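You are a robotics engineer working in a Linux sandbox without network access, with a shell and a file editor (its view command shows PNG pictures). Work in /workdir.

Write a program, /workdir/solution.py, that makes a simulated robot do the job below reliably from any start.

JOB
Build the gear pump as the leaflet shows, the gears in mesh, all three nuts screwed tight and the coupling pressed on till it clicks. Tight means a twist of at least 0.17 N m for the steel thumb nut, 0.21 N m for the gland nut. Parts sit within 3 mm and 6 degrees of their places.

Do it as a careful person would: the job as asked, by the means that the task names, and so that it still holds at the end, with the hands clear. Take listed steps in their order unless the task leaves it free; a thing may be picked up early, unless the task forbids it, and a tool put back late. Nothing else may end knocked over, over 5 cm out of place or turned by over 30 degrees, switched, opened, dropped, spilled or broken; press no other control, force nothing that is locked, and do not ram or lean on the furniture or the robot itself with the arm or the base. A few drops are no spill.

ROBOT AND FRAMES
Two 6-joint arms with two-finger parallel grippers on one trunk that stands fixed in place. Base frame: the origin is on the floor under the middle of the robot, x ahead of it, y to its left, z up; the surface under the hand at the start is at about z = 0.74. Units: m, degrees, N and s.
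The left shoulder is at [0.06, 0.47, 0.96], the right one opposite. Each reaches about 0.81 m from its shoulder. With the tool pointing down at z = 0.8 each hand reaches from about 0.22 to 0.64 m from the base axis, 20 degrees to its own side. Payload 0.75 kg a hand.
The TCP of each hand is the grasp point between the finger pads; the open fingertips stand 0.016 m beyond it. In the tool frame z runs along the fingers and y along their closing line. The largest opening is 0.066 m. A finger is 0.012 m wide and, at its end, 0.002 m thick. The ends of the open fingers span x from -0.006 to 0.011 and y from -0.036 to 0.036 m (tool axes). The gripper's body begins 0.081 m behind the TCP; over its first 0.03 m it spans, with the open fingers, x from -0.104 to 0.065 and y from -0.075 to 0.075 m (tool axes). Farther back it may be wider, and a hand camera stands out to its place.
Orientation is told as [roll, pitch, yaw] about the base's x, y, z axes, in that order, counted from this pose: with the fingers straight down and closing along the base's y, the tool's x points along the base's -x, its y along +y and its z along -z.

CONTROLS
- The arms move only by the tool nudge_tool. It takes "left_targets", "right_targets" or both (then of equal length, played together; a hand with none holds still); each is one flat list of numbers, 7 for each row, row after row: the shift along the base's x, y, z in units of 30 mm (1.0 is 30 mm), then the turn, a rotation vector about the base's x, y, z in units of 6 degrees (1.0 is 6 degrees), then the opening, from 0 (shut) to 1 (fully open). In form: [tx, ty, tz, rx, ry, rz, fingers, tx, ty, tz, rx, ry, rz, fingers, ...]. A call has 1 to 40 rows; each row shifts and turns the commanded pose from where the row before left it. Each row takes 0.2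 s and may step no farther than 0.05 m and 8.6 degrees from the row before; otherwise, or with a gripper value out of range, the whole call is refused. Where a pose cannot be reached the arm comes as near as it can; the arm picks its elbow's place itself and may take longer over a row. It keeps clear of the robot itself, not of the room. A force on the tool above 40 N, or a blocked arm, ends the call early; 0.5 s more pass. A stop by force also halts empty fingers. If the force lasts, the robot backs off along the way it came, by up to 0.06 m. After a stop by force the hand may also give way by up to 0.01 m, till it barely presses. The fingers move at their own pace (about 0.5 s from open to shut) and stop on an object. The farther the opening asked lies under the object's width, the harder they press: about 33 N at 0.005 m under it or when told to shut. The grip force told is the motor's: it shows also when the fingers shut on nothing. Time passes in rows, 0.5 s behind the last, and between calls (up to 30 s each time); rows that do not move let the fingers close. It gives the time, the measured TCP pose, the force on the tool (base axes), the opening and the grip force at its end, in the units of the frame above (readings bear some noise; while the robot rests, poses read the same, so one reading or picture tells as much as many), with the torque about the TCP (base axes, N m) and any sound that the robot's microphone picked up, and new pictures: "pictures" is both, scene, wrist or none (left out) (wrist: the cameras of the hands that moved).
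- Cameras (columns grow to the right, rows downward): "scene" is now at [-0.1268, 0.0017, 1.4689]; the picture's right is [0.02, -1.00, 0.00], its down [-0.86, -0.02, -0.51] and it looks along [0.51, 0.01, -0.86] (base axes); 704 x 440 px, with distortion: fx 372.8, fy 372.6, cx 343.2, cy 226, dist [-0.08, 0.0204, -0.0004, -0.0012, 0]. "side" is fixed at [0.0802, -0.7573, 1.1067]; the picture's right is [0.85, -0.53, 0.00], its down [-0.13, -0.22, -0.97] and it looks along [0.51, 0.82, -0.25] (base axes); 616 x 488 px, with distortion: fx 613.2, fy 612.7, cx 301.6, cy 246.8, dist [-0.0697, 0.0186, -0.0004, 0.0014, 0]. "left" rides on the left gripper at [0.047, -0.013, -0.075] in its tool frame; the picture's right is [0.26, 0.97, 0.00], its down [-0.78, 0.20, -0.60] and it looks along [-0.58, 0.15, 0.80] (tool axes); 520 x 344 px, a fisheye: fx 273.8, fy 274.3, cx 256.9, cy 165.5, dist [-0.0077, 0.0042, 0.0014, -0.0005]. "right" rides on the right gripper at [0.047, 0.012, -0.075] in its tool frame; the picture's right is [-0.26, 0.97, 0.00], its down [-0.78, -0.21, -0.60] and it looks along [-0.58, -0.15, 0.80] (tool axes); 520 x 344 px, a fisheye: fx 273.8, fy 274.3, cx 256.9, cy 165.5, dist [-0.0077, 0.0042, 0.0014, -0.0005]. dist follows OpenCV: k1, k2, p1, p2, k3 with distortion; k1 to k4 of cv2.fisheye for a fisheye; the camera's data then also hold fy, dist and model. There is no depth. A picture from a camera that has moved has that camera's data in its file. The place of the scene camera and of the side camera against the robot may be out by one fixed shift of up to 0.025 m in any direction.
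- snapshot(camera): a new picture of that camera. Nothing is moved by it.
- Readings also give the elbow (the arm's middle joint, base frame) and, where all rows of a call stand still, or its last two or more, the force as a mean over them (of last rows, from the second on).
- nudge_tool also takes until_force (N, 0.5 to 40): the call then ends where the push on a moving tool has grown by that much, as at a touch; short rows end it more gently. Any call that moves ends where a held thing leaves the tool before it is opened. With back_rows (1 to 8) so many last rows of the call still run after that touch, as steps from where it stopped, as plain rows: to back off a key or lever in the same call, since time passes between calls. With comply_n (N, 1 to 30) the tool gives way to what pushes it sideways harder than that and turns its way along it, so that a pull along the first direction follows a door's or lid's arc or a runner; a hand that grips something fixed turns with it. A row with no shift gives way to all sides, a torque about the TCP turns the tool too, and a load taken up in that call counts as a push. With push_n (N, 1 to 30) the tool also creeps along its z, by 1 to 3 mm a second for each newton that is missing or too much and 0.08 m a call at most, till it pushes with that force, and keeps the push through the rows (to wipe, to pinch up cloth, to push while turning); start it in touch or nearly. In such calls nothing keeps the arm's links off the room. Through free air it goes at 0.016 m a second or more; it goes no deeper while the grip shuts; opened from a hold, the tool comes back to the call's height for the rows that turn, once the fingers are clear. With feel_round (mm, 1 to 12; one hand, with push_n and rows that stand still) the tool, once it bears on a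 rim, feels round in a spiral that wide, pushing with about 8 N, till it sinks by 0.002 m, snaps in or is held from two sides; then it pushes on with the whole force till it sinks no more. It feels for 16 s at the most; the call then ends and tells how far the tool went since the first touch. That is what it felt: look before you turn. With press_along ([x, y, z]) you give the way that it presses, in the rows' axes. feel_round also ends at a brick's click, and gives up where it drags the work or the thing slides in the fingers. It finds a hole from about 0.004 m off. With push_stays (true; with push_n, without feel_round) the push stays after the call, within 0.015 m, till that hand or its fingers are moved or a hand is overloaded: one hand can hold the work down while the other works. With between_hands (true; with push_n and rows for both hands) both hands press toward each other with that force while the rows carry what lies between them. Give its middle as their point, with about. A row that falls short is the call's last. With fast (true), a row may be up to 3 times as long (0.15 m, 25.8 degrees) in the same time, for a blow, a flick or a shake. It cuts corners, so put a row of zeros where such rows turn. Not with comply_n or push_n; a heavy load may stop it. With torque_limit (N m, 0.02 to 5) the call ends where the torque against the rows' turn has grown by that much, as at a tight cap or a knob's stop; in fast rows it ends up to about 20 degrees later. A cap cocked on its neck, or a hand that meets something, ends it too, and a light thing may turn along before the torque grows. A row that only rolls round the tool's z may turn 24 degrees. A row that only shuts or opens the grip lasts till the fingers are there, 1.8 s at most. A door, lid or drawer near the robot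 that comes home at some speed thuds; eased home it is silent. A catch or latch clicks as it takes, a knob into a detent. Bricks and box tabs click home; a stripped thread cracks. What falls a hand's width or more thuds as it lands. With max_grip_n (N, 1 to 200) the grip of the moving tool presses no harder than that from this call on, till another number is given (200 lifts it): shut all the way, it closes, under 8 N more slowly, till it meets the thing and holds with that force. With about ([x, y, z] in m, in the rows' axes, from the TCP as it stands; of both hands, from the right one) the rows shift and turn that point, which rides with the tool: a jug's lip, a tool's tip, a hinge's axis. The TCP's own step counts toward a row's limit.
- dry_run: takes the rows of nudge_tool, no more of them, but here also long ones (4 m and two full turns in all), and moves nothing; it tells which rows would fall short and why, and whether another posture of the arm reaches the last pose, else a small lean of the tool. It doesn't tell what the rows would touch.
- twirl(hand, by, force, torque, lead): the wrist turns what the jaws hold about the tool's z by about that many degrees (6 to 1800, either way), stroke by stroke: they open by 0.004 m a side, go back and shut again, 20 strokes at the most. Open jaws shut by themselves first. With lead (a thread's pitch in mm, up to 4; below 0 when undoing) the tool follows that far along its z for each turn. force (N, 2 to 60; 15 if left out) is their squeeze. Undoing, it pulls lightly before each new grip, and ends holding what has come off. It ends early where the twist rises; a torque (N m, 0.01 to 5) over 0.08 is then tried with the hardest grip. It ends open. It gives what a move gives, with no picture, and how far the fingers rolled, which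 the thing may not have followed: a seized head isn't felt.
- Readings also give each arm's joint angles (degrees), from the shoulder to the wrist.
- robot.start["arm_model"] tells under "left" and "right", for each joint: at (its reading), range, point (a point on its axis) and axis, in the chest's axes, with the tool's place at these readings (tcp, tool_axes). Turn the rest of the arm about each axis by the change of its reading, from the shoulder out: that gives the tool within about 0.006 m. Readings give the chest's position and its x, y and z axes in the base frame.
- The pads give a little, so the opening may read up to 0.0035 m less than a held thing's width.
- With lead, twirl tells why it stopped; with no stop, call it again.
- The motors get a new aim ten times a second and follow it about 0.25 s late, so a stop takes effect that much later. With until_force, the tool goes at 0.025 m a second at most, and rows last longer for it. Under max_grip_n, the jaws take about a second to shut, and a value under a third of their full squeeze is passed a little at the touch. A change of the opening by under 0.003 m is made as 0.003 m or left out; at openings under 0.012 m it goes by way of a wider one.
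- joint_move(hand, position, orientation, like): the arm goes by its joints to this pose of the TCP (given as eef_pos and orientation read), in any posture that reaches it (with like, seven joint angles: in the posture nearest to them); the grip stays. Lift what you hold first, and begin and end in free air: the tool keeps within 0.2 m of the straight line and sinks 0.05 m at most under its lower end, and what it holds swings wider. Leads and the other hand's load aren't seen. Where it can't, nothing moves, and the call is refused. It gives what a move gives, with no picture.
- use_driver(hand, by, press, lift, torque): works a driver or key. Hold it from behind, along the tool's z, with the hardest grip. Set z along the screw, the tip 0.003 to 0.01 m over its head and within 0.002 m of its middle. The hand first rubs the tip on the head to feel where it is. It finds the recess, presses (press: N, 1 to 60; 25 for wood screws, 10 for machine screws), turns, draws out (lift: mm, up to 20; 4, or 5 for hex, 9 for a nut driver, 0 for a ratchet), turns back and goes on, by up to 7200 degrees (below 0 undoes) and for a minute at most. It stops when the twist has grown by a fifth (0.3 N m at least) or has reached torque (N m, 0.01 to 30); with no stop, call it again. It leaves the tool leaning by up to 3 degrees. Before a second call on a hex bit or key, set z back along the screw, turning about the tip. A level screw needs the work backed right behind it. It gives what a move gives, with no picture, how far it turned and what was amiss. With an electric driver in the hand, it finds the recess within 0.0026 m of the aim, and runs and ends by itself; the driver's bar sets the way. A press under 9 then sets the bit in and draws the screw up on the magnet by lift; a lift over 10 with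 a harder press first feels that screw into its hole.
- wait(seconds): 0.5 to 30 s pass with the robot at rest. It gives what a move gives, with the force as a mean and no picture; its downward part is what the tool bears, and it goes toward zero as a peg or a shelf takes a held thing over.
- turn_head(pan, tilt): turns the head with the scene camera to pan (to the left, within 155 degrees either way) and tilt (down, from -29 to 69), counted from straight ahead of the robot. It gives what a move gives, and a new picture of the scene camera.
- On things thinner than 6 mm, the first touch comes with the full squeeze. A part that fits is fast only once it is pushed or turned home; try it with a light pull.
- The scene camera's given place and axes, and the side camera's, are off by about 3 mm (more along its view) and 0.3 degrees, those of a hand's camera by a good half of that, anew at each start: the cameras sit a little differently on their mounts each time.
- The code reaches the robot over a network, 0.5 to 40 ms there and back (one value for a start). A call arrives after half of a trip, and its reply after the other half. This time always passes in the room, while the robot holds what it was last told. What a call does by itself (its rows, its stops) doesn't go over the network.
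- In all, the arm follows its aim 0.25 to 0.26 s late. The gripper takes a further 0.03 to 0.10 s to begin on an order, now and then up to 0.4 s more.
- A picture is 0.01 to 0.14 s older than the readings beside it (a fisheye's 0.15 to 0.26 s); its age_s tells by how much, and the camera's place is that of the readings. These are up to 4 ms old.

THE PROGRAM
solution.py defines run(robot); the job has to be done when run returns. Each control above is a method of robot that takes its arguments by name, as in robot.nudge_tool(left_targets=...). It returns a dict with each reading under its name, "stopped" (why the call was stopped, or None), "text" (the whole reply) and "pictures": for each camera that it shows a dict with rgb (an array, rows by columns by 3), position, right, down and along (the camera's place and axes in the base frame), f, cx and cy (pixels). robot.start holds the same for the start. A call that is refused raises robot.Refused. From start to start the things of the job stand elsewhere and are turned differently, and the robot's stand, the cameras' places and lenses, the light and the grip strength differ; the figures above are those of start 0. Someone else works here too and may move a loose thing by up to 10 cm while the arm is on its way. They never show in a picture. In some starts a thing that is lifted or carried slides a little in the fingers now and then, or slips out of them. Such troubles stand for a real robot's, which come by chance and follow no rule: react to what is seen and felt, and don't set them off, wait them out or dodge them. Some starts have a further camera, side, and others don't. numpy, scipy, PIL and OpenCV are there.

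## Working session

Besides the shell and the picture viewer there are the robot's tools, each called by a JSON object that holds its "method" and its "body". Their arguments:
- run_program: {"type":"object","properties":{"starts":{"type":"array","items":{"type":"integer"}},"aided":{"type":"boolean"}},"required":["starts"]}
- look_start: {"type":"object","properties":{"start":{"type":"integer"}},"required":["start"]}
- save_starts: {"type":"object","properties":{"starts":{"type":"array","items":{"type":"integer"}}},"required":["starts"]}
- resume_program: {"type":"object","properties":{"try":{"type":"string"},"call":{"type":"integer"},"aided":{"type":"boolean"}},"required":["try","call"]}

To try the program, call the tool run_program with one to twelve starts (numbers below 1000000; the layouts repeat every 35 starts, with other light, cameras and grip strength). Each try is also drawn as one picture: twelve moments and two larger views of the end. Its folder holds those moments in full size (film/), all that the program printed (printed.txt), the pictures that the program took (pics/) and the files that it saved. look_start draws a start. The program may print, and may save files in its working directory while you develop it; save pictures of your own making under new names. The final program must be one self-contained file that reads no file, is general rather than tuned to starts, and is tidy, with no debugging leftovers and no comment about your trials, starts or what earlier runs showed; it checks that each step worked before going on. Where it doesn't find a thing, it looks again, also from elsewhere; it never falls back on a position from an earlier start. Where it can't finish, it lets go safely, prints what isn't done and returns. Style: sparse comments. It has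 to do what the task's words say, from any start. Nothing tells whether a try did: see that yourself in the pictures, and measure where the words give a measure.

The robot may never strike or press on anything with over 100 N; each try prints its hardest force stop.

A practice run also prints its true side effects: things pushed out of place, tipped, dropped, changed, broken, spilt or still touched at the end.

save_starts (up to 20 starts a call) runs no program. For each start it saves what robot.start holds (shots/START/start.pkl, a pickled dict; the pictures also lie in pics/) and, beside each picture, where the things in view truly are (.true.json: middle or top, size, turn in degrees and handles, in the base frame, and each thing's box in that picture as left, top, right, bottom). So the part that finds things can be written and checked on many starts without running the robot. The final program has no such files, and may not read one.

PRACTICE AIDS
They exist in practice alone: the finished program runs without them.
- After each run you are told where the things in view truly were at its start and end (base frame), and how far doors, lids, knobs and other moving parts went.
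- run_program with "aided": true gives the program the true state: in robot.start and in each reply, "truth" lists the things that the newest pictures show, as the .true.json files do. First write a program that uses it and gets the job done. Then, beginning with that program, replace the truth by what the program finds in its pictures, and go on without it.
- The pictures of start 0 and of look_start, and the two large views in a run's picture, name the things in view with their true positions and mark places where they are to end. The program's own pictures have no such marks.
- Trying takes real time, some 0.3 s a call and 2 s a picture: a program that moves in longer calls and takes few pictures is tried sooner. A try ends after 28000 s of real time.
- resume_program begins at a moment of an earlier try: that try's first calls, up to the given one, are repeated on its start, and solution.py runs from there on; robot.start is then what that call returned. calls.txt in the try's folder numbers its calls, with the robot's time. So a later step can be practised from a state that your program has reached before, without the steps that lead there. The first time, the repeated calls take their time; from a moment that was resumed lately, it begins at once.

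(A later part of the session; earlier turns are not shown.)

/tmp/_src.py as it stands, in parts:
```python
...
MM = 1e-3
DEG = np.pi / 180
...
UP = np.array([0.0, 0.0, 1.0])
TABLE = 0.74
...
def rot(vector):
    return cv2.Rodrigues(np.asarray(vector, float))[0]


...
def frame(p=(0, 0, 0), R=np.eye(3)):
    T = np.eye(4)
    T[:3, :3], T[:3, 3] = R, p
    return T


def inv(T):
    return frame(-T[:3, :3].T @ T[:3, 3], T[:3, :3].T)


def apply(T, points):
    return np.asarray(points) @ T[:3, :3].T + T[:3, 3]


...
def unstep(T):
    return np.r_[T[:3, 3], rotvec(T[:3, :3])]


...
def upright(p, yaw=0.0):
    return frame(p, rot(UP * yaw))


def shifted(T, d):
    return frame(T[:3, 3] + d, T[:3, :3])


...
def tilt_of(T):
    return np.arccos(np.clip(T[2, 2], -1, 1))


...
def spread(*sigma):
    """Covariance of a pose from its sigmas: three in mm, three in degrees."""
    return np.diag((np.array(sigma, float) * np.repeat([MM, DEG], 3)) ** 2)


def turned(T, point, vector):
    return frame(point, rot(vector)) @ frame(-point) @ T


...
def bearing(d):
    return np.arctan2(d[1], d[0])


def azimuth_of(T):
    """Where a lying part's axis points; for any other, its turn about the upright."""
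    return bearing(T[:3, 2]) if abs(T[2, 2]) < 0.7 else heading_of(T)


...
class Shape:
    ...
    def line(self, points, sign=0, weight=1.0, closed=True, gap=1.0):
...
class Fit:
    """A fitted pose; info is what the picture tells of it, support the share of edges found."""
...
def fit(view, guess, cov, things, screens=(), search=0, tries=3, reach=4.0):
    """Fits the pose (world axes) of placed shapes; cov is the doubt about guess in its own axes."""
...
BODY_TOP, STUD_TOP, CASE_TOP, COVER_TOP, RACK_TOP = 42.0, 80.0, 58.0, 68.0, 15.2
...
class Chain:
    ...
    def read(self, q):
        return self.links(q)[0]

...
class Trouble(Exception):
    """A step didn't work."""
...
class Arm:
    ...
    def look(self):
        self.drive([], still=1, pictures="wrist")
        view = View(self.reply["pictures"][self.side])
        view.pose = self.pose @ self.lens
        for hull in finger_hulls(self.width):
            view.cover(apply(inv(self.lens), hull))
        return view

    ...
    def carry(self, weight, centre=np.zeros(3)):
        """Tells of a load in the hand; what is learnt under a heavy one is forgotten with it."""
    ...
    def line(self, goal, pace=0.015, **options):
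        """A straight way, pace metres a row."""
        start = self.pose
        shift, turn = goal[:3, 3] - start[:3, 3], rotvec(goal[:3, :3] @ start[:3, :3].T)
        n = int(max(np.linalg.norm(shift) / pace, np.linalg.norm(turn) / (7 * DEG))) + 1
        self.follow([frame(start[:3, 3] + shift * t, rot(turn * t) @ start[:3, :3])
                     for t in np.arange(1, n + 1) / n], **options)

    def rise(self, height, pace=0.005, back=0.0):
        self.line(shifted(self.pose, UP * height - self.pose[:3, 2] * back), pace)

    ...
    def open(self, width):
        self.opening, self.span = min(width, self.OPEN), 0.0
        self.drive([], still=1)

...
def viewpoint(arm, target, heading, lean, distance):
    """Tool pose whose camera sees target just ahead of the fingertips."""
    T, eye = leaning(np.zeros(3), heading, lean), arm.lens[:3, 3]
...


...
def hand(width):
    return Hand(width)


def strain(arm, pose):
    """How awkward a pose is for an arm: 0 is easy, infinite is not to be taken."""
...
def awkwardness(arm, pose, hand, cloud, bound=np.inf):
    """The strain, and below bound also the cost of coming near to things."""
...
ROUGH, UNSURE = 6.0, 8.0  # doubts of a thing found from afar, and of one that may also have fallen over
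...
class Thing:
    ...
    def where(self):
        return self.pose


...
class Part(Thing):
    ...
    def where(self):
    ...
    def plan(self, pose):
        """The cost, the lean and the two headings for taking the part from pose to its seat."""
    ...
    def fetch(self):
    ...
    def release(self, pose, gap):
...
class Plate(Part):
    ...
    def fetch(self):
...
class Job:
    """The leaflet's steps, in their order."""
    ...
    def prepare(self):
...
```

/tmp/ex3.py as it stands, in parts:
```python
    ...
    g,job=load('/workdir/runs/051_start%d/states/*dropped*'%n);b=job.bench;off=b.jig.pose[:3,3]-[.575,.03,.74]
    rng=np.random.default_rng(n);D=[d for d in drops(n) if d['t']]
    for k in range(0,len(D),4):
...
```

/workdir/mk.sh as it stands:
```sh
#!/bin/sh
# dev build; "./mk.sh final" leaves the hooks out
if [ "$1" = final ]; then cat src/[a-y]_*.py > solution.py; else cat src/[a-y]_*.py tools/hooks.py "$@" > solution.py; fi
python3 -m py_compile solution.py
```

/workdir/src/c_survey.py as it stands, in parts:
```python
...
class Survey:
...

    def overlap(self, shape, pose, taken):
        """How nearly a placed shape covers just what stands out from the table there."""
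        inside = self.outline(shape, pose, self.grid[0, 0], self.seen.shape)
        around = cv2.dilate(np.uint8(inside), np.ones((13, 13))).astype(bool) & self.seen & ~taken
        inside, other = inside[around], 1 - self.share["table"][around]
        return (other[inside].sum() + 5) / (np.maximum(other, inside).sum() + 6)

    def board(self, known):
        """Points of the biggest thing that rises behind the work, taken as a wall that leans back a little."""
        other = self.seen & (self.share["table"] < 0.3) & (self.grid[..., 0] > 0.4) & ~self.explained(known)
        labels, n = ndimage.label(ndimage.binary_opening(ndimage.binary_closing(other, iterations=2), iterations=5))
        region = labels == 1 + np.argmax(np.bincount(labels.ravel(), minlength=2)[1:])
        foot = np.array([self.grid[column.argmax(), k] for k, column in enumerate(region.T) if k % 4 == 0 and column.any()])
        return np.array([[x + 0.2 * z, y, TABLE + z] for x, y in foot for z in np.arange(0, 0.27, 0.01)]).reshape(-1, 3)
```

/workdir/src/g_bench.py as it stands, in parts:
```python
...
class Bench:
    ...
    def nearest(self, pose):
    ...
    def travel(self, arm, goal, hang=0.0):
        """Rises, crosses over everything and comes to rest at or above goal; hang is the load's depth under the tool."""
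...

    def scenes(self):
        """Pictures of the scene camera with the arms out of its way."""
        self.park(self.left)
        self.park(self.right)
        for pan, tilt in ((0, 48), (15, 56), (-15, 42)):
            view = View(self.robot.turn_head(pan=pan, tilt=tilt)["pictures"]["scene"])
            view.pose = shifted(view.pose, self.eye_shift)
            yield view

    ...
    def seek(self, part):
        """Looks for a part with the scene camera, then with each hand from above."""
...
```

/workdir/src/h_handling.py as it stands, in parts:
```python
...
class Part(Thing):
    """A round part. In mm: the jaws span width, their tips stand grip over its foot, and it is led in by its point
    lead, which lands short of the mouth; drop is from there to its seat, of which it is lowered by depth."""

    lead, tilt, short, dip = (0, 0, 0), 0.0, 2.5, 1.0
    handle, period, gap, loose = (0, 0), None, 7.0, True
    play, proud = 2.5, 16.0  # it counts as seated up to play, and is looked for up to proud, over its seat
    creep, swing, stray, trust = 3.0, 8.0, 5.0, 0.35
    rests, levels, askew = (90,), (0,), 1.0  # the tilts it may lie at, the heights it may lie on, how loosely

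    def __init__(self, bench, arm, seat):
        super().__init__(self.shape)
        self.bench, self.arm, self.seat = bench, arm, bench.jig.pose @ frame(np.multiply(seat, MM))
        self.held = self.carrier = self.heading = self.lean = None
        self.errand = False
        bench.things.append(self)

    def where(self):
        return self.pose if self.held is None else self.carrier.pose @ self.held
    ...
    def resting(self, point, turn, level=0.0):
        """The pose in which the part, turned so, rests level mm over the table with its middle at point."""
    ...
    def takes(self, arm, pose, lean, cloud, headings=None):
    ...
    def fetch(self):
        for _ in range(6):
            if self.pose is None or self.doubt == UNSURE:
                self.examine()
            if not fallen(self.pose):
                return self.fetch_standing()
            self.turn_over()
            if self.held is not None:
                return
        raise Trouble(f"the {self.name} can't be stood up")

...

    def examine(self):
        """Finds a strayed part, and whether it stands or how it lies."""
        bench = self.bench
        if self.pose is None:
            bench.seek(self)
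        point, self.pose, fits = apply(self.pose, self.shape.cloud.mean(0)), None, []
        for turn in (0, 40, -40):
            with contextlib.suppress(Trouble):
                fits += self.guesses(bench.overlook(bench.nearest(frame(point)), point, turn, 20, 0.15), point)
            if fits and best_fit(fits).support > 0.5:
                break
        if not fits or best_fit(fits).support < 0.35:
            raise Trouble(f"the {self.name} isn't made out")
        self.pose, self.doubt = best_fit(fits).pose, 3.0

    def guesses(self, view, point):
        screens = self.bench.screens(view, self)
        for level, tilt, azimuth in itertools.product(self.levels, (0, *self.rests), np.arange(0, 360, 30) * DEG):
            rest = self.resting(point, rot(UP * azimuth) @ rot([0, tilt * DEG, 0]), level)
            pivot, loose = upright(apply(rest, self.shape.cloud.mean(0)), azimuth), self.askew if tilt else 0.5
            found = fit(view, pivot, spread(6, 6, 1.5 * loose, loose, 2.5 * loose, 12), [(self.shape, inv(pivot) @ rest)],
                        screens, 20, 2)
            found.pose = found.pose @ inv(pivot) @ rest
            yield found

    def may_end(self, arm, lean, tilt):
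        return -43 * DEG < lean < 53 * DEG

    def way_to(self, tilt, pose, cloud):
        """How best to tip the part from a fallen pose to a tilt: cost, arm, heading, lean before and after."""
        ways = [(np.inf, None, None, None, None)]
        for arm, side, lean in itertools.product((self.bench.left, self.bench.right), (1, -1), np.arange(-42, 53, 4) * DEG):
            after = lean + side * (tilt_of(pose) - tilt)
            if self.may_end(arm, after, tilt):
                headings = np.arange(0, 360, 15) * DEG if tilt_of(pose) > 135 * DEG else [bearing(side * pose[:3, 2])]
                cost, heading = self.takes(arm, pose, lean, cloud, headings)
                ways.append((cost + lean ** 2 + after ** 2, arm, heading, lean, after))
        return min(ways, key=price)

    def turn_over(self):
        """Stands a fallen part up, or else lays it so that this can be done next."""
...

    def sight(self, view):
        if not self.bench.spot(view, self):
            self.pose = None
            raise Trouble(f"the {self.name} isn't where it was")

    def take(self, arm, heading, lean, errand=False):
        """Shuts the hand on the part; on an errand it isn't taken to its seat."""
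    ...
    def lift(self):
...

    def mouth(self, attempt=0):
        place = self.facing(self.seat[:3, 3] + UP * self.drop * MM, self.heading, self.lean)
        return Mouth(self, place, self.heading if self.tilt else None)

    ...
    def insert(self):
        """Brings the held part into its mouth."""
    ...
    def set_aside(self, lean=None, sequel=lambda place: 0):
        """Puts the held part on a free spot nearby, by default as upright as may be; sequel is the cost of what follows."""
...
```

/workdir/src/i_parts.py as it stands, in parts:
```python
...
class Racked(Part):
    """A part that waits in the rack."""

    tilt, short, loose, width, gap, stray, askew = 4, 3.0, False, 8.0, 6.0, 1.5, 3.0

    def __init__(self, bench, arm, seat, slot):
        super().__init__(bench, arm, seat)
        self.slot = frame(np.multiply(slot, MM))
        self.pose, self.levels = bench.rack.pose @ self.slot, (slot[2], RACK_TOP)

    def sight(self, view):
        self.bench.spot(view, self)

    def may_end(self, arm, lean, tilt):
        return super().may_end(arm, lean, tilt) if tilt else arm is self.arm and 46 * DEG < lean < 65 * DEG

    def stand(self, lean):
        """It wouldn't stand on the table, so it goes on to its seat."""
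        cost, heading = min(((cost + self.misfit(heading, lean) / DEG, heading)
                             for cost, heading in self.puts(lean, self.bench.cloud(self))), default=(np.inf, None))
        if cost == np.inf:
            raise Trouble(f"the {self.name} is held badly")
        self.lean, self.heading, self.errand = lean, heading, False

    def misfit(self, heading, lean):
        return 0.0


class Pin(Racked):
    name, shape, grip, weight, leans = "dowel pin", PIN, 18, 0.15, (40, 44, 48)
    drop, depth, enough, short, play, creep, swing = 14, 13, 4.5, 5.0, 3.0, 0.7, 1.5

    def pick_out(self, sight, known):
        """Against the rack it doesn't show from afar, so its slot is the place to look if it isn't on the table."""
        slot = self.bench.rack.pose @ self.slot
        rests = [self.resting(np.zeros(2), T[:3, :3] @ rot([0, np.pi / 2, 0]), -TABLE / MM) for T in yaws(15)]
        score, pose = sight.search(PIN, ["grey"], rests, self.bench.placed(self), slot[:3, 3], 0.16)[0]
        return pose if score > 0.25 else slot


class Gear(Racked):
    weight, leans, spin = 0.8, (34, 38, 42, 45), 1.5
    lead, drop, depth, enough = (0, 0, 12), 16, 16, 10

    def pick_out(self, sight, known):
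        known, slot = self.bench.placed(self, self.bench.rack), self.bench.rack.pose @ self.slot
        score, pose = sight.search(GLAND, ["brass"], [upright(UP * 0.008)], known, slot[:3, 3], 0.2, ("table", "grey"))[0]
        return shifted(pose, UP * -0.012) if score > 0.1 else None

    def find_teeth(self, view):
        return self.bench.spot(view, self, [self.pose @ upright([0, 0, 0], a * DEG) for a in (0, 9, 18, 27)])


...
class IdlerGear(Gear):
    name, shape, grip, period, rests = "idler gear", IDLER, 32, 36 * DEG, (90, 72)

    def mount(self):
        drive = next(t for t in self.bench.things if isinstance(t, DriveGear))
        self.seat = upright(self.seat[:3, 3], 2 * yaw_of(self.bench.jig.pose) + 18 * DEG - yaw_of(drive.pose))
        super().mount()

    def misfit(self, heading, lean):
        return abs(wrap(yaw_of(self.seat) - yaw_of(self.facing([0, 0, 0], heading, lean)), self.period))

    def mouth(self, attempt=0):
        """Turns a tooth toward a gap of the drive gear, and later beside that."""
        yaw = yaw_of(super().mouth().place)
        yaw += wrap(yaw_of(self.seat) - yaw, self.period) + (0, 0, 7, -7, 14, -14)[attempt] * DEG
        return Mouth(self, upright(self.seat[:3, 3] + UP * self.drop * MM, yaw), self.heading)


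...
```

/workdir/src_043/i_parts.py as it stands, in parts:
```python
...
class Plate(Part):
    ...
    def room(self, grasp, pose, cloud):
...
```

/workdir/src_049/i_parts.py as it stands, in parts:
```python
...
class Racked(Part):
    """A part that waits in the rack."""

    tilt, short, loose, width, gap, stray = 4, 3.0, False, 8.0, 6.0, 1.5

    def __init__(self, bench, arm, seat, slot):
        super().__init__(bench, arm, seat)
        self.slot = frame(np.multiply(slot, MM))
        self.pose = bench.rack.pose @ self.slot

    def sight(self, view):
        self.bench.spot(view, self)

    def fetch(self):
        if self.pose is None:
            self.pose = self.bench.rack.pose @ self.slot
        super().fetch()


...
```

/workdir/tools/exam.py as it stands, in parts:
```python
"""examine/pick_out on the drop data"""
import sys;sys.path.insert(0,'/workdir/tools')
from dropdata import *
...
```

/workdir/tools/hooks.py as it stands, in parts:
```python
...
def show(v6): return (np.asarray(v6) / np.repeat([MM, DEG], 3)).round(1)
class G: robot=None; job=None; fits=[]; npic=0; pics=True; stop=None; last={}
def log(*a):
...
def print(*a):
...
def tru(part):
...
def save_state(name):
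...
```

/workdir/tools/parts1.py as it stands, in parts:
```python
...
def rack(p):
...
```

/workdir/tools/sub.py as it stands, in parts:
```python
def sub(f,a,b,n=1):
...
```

View /workdir/pics/thumb.png

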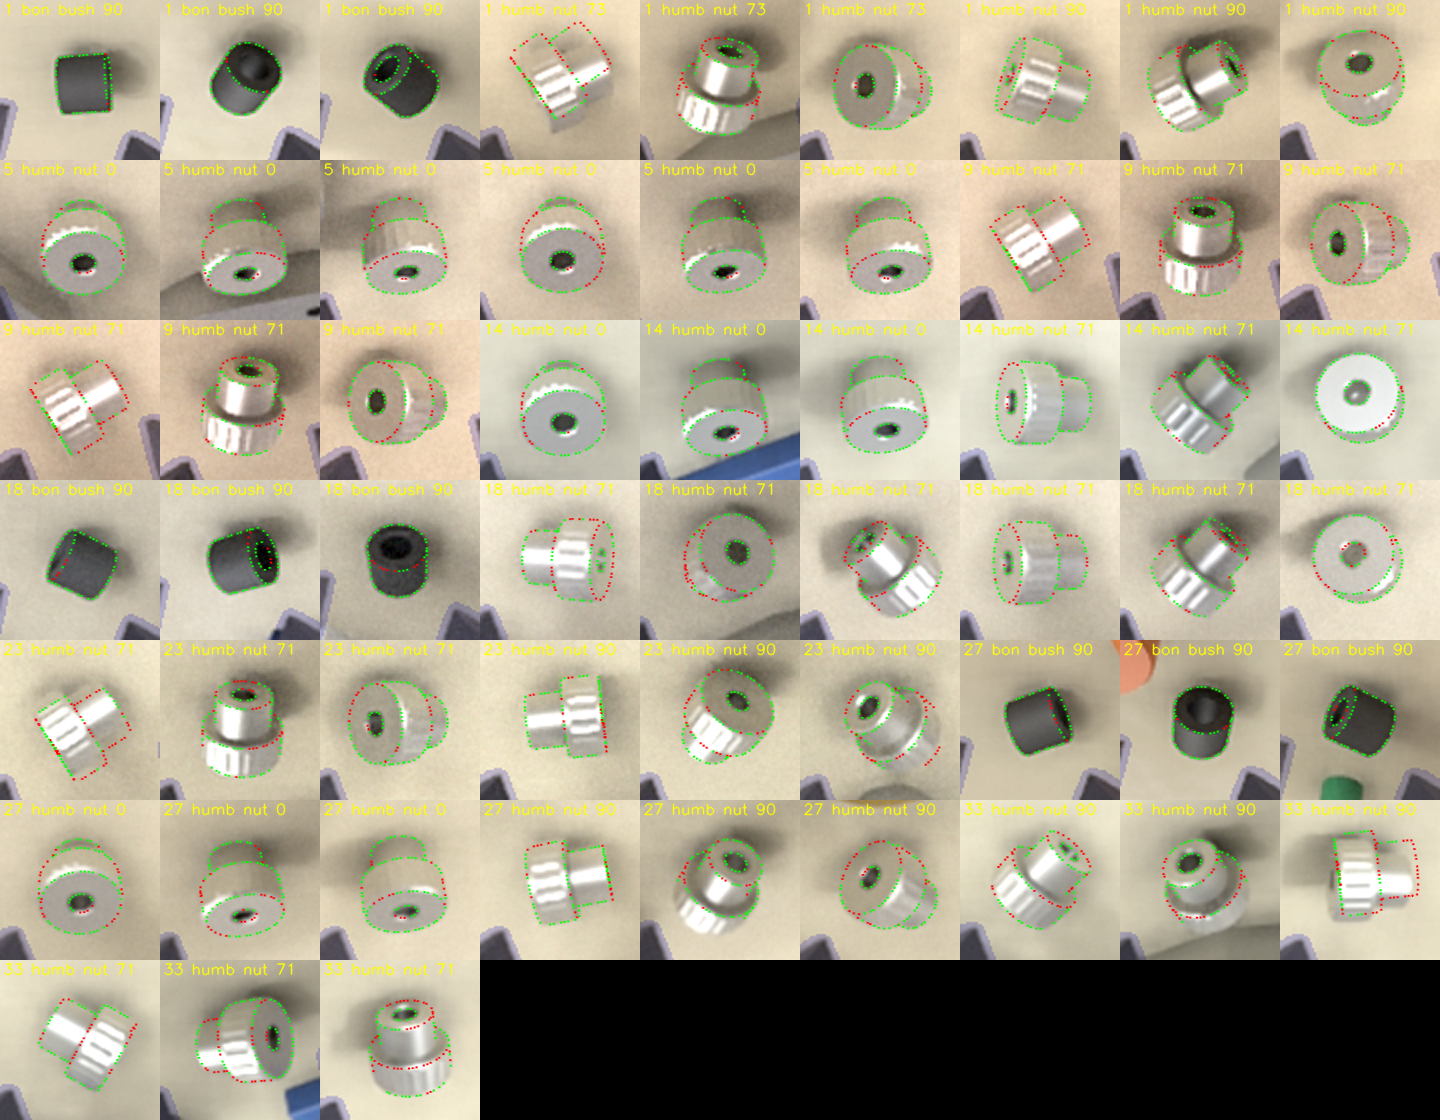

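```bash
cd /workdir; python3 - <<'E'
import re
s=open('src/c_survey.py').read()
a=s.index('    def overlap(');b=s.index('    def board(')
open('src/c_survey.py','w').write(s[:a]+s[b:])
E
sed -i 's/^    rng=np.random.default_rng(n);D=/    for p in job.todo:\n        if hasattr(p,"slot"):p.levels=(2,15.2)\n    rng=np.random.default_rng(n);D=/' /tmp/ex3.py; python3 /tmp/ex3.py gear 14 27 33;  grep -h LIES runs/051_start{14,27,33}/log.txt | grep -E "[er] gear"
```

```text
14 rive gear true tilt 101 | tilt 101 az [88. 87. 86.] [0.73 0.77 0.81] [-0.5  0.3 -1.4] | alt tilt 101 az 29 [0.34 0.38 0.26] 33s
14 dler gear true tilt 90 | tilt 90 az [-54. -53. -53.] [0.68 0.71 0.55] [ 0.3 -1.4 -2.4] | alt tilt 89 az 127 [0.65 0.7  0.52] 47s
27 rive gear true tilt 101 | tilt 103 az [151. 148. 147.] [0.32 0.44 0.51] [ 0.8  3.8 -5.1] | alt tilt 103 az -2 [0.3  0.37 0.41] 26s
27 dler gear true tilt 47 | tilt 65 az [ 8. -2.  3.] [0.57 0.49 0.34] [-1.  -0.7 -3.5] | alt tilt 66 az 125 [0.33 0.39 0.49] 35s
33 dler gear true tilt 90 | tilt 89 az [-120. -121. -121.] [0.59 0.41 0.66] [-2.2 -0.2 -0.6] | alt tilt 92 az 59 [0.59 0.38 0.63] 32s
LIES drive gear [0.514, 0.393, 0.751] 101 4.0 [0.724, 0.779]
LIES idler gear [0.626, 0.324, 0.754] 90 -143.0 [0.734, 0.774]
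LIES drive gear [0.488, 0.398, 0.751] 101 -137.0 [0.724, 0.779]
LIES idler gear [0.516, 0.335, 0.757] 47 126.0 [0.727, 0.787]
LIES drive gear [0.534, 0.365, 0.781] 0 -78.0 [0.74, 0.822]
LIES idler gear [0.542, 0.327, 0.754] 90 150.0 [0.736, 0.773]
```

View /workdir/pics/gear.png

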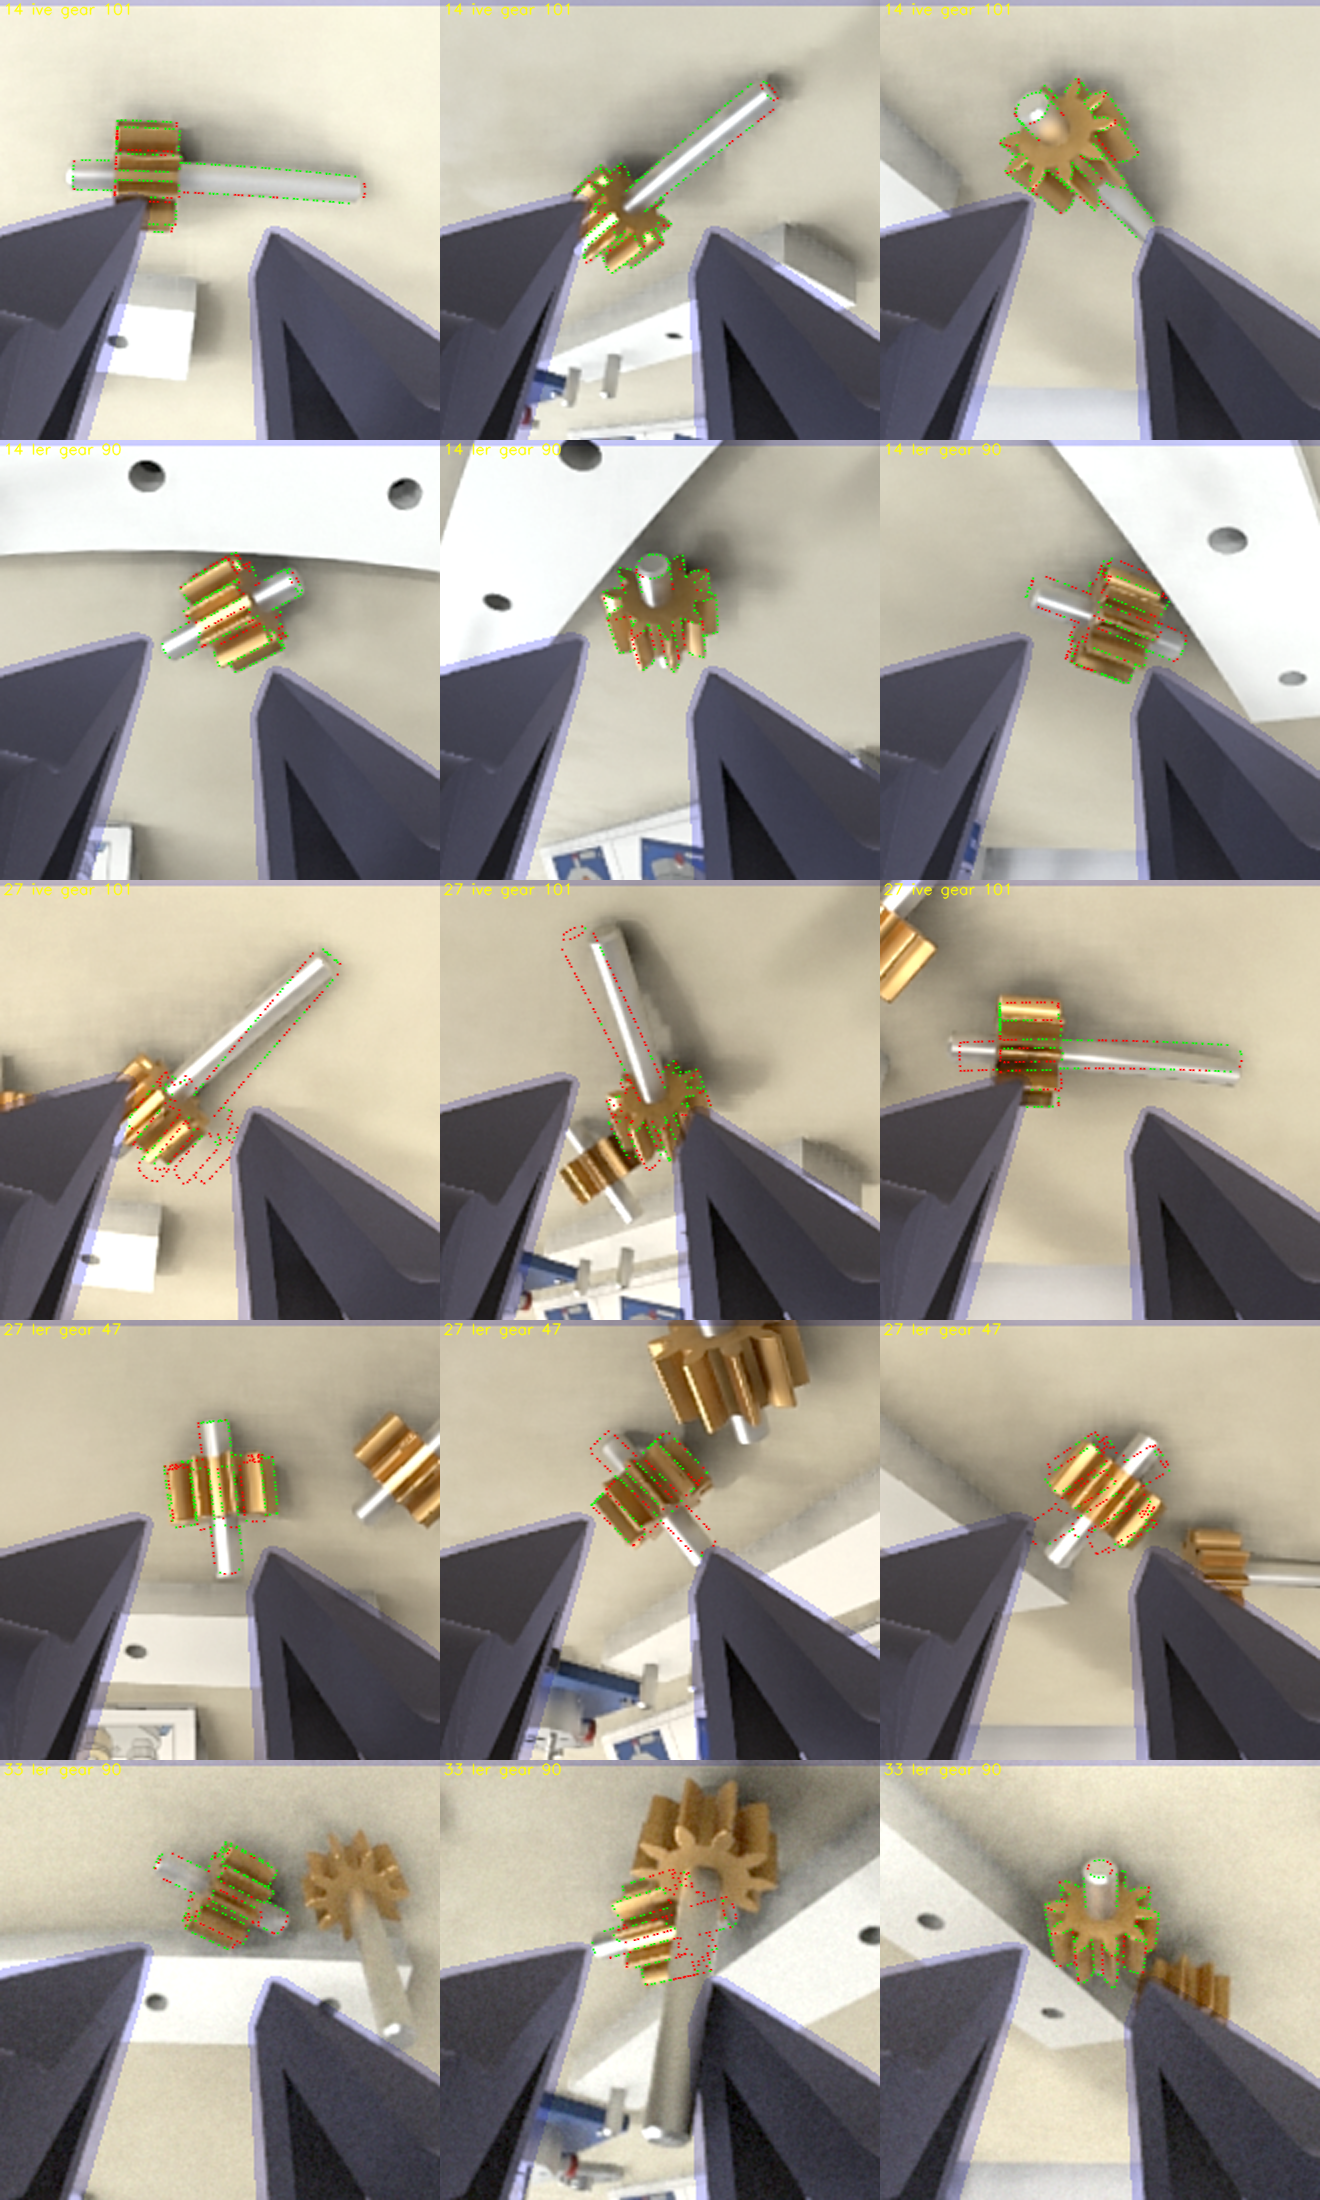

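```bash
cd /workdir; for f in runs/04[0-9]_*/log.txt; do grep -n -B2 "holds nothing" $f | grep -v "^--" | cut -c1-170 | sed "s|^|$(echo $f | cut -d/ -f2) |" ; done | grep -E "!!|fit" | head -70; ls -d runs/04[0-9]_* | wc -l
```

```text
043_start1 166:!! #219 gear case: the right hand holds nothing
043_start2 173:!! #234 gear case: the right hand holds nothing
044_start1 84-    fit #217 spot gear case [-0.1  1.5  0.   0.1 -0.   2.6] 0.85 348 pic 55 ok TRUE at [ -82. -163.] foot 0 tilt 0 yaw -98.0 | mine-true [ 0.5 -0.1  0.3]
044_start4 53-    fit #140 spot gear case [-0.4  0.8  0.1  0.1  0.   1.7] 0.87 347 pic 33 ok TRUE at [ -78. -243.] foot 0 tilt 0 yaw -99.0 | mine-true [ 1.9 -0.7 -0.1]
044_start6 45-    fit #114 spot gear case [-0.5  1.3  0.1  0.1 -0.   2.1] 0.86 345 pic 28 ok TRUE at [ -71. -162.] foot 0 tilt 0 yaw -98.0 | mine-true [0.3 0.5 0.3]
044_start6 71-    fit #164 spot gear case [-0.2 -0.1 -0.3 -0.  -0.1  0. ] 0.84 317 pic 38 ok TRUE at [ -67. -159.] foot 0 tilt 0 yaw -94.0 | mine-true [-0.   0.2  0.2]
044_start6 104-    fit #241 spot gear case [ 0.3  0.1  0.1 -0.  -0.1 -0. ] 0.86 358 pic 52 ok TRUE at [ -67. -164.] foot 0 tilt 0 yaw -101.0 | mine-true [0.9 0.7 0.5]
044_start6 105-    fit #243 spot gear case [ 0.5  0.1 -0.1  0.   0.  -0.3] 0.84 338 pic 53 ok TRUE at [ -66. -163.] foot 0 tilt 0 yaw -101.0 | mine-true [ 0.4 -0.3  0.4]
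044_start6 138-    fit #323 spot gear case [ 0.4  0.3 -0.1  0.  -0.  -0.4] 0.86 346 pic 68 ok TRUE at [ -69. -166.] foot 0 tilt 0 yaw -102.0 | mine-true [0.6 0.2 0.2]
045_start1 279-    fit #384 spot cover [ 1.4 -0.1 -0.1  0.  -0.  -0.9] 0.66 202 pic 121 ok TRUE at [ -25. -264.] foot 0 tilt 0 yaw -86.0 | mine-true [ 0.7 -0.4  0.6]
045_start1 281:!! #386 cover: the right hand holds nothing
045_start3 448:!! #862 thumb nut: the left hand holds nothing
048_start23 168-    fit #243 held gear case [-0.1 -0.2 -0.  -0.   0.2 -0.1] 0.72 228 pic 85 near 0.72 far 0.73 lean 47.1 TRUE at [-149.   25.] foot 48 tilt 0 yaw -111.0 | mine-true [
048_start23 170:!! #245 gear case: the left hand holds nothing
049_start63 552:!! #888 gland nut: the right hand holds nothing
049_start69 154-    fit #222 spot gear case [ 0.2 -0.3 -0.1 -0.  -0.1 -0.1] 0.88 272 pic 74 ok 
049_start69 156:!! #225 gear case: the left hand holds nothing
049_start69 539-    fit #901 spot gland nut [ 0.1  0.1  0.2  0.1  0.  -0. ] 0.70 120 pic 192 ok 
049_start69 541:!! #903 gland nut: the right hand holds nothing
64
```

```bash
cd /workdir; cat > /tmp/e2.py <<'E'
import sys;sys.path.insert(0,'/workdir/tools')
from sub import sub
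s=open('src/h_handling.py').read()
a=s.index('    def examine(self):');b=s.index('    def sight(self, view):')
s=s[:a]+'''    def examine(self):
        """Finds a strayed part and tells, by looks from three sides, whether it stands or how it lies."""
        if self.pose is None:
            self.bench.seek(self)
        point, views = apply(self.pose, self.shape.cloud.mean(0)), []
        for turn, lean in ((-60, 35), (0, 15), (60, 35)):
            with contextlib.suppress(Trouble):
                views.append(self.bench.peer(point, turn, lean))
        fits = max(zip(*(self.guesses(view, point) for view in views)), key=lambda fits: sum(f.support for f in fits), default=())
        found = max(fits, key=lambda f: f.support, default=Fit(None))
        if found.support < 0.5:
            self.pose = None
            raise Trouble(f"the {self.name} isn't made out")
        self.pose, self.doubt = found.pose, 3.0

    def guesses(self, view, point):
        """Fits of the part in each of the ways it may have come to rest."""
        screens = self.bench.screens(view, self)
        for level, tilt, azimuth in itertools.product(self.levels, (0, *self.rests), np.arange(0, 360, 30) * DEG):
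            rest = self.resting(point, rot(UP * azimuth) @ rot([0, tilt * DEG, 0]), level)
            pivot, loose = upright(apply(rest, self.shape.cloud.mean(0)), azimuth), self.askew if tilt else 0.5
            found = fit(view, pivot, spread(4, 4, 1.5 * loose, loose, 2.5 * loose, 12), [(self.shape, inv(pivot) @ rest)],
                        screens, 24)
            found.pose = found.pose @ inv(pivot) @ rest
            yield found

    def way_to(self, tilt, pose, cloud):
        """How best to tip the part from a fallen pose to a tilt: cost, arm, heading, lean before and after."""
        ways = [(np.inf, None, None, None, None)]
        for arm, side, lean in itertools.product((self.bench.left, self.bench.right), (1, -1), np.arange(-42, 53, 4) * DEG):
            after = lean + side * (tilt_of(pose) - tilt)
            if -43 < after / DEG < self.flattest:
                headings = np.arange(0, 360, 15) * DEG if tilt_of(pose) > 135 * DEG else [bearing(side * pose[:3, 2])]
                cost, heading = self.takes(arm, pose, lean, cloud, headings)
                ways.append((cost + lean ** 2 + after ** 2, arm, heading, lean, after))
        return min(ways, key=price)

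    def turn_over(self):
        """Stands a fallen part up, or else lays it so that this can be done next."""
        cloud = self.bench.cloud(self)
        for tilt in (0, min(90 * DEG, tilt_of(self.pose))):
            cost, arm, heading, lean, after = self.way_to(tilt, self.pose, cloud)
            if cost < np.inf:
                self.take(arm, heading, lean, errand=True)
                self.lift()
                return self.set_aside(after, lambda place: self.way_to(0, place, cloud)[0] if tilt else 0)
        raise Trouble(f"the fallen {self.name} can't be reached")

'''+s[b:]
open('src/h_handling.py','w').write(s)
sub('src/h_handling.py','''            self.turn_over()
            if self.held is not None:
                return
''','''            self.turn_over()
''')
sub('src/h_handling.py','''    rests, levels, askew = (90,), (0,), 1.0  # the tilts it may lie at, the heights it may lie on, how loosely
''','''    rests, levels, askew = (90,), (0,), 1.0  # the tilts it may lie at, the heights it may lie on, how loosely
    flattest = 53  # the hand's greatest lean in standing it on the table
''')
sub('src/g_bench.py','''    def scenes(self):''','''    def peer(self, point, turn, lean):
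        """The like picture by the nearer arm, from as close as the hand has room."""
        arm = self.nearest(frame(point))
        goal = viewpoint(arm, point, bearing(point - arm.chain.shoulder) + turn * DEG, lean * DEG, 0.15)
        self.travel(arm, goal)
        for pose in (shifted(goal, UP * height) for height in (0, 0.02, 0.04)):
            if awkwardness(arm, pose, hand(arm.OPEN), self.cloud()) < np.inf:
                arm.line(pose, 0.025)
                break
        return arm.look()

    def scenes(self):''')
s=open('src/i_parts.py').read()
a=s.index('    def may_end(');b=s.index('class Pin(')
s=s[:a].rstrip()+'\n\n\n'+s[b:]
a=s.index('        """Against the rack it');b=s.index('class Gear(')
s=s[:a]+'''        """It doesn't show from afar, so its slot is the place to look."""
        return self.bench.rack.pose @ self.slot


'''+s[b:]
a=s.index('    def misfit(');b=s.index('    def mouth(self, attempt=0):\n        """Turns a tooth')
s=s[:a]+s[b:]
open('src/i_parts.py','w').write(s)
sub('src/i_parts.py','''    tilt, short, loose, width, gap, stray, askew = 4, 3.0, False, 8.0, 6.0, 1.5, 3.0
''','''    tilt, short, loose, width, gap, stray = 4, 3.0, False, 8.0, 6.0, 1.5
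    askew, flattest = 3.0, 63
''')
sub('src/i_parts.py','(slot[2], RACK_TOP)','(0, slot[2], RACK_TOP)')
sub('src/i_parts.py','36 * DEG, (90, 72)','36 * DEG, (90, 65)')
E
python3 /tmp/e2.py; sed -n 28,80p src/i_parts.py
```

```text
    """A part that waits in the rack."""

    tilt, short, loose, width, gap, stray = 4, 3.0, False, 8.0, 6.0, 1.5
    askew, flattest = 3.0, 63

    def __init__(self, bench, arm, seat, slot):
        super().__init__(bench, arm, seat)
        self.slot = frame(np.multiply(slot, MM))
        self.pose, self.levels = bench.rack.pose @ self.slot, (0, slot[2], RACK_TOP)

    def sight(self, view):
        self.bench.spot(view, self)


class Pin(Racked):
    name, shape, grip, weight, leans = "dowel pin", PIN, 18, 0.15, (40, 44, 48)
    drop, depth, enough, short, play, creep, swing = 14, 13, 4.5, 5.0, 3.0, 0.7, 1.5

    def pick_out(self, sight, known):
        """It doesn't show from afar, so its slot is the place to look."""
        return self.bench.rack.pose @ self.slot


class Gear(Racked):
    weight, leans, spin = 0.8, (34, 38, 42, 45), 1.5
    lead, drop, depth, enough = (0, 0, 12), 16, 16, 10

    def pick_out(self, sight, known):
        known, slot = self.bench.placed(self, self.bench.rack), self.bench.rack.pose @ self.slot
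        score, pose = sight.search(GLAND, ["brass"], [upright(UP * 0.008)], known, slot[:3, 3], 0.2, ("table", "grey"))[0]
        return shifted(pose, UP * -0.012) if score > 0.1 else None

    def find_teeth(self, view):
        return self.bench.spot(view, self, [self.pose @ upright([0, 0, 0], a * DEG) for a in (0, 9, 18, 27)])


class DriveGear(Gear):
    name, shape, grip, rests = "drive gear", DRIVE, 33, (102,)


class IdlerGear(Gear):
    name, shape, grip, period, rests = "idler gear", IDLER, 32, 36 * DEG, (90, 65)

    def mount(self):
        drive = next(t for t in self.bench.things if isinstance(t, DriveGear))
        self.seat = upright(self.seat[:3, 3], 2 * yaw_of(self.bench.jig.pose) + 18 * DEG - yaw_of(drive.pose))
        super().mount()

    def mouth(self, attempt=0):
        """Turns a tooth toward a gap of the drive gear, and later beside that."""
        yaw = yaw_of(super().mouth().place)
        yaw += wrap(yaw_of(self.seat) - yaw, self.period) + (0, 0, 7, -7, 14, -14)[attempt] * DEG
        return Mouth(self, upright(self.seat[:3, 3] + UP * self.drop * MM, yaw), self.heading)
```

```bash
cd /workdir; cat > /tmp/drop3.py <<'E'
@after(Part,'examine')
def _(s,r): log('  EXAMINED #%d'%G.robot.n,s.name,'tilt %.0f az %.0f z %.0f'%(tilt_of(s.pose)/DEG,azimuth_of(s.pose)/DEG,(s.pose[2,3]-TABLE)/MM),tru(s))
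def build(s):
    s.prepare()
    b=s.bench; seed=int(abs(b.jig.pose[0,3])*1e7)%1000; rng=np.random.default_rng(seed)
    T=s.todo; order=[T[5+seed%2],T[8],T[9],T[(0,10,11,12)[seed//2%4]]]
    for p in order:
        try:
            racked=isinstance(p,Racked)
            if p.pose is None or p.doubt==UNSURE: p.examine()
            if racked: cost,lean,take,_=p.plan(p.pose); arm=p.arm
            else:
                cloud=b.cloud(p); opts=[(*p.takes(a,p.pose,l*DEG,cloud,[h*DEG]),a,l*DEG) for a in (b.left,b.right) for l in (45,38) for h in range(-130,131,20)]
                cost,take,arm,lean=min(opts,key=lambda o:o[0]-3*o[3]+8*rng.random())
            if cost==np.inf: continue
            p.lean=lean; p.take(arm,take,lean); arm.carry(p.weight,apply(p.held,UP*.008))
            arm.rise(0.02); h=0
            if racked:
                arm.rise(.03,.015); h=rng.choice([.012,.025,.05])
                arm.line(turned(shifted(arm.pose,[-h,0,0]),arm.pose[:3,3],arm.pose[:3,1]*15*DEG))
            else:
                for t in ((60,) if rng.random()<.5 else ())+(50,45,40):
                    goal=turned(arm.pose,apply(p.where(),UP*.01),arm.pose[:3,1]*t*DEG); h=t
                    if strain(arm,goal)<np.inf: break
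                else: h=-1
                if h>0:
                    arm.line(goal); arm.rise(TABLE+.02-apply(p.where(),UP*.01)[2])
            log('DROP',p.name,h,show(unstep(p.where())))
            p.release(None,8)
        except Trouble as t:
            print(p.name,t)
            if p.held is not None: p.release(None,8)
        save_state('dropped '+p.name)
        for k in range(4):
            try:
                if p.held is not None: p.set_aside()
                p.fetch(); print('RECOVERED',p.name,tru(p)[:60]); p.set_aside(); p.doubt=3; break
            except Slipped as t: print(p.name,t); p.release(None,14)
            except Trouble as t: print(p.name,t)
        else: print('FAILED',p.name)
Job.build=build
E
./mk.sh && python3 tools/mock2.py | tail -3; ./mk.sh /tmp/drop3.py
```

```text
#961 the pump is built
```

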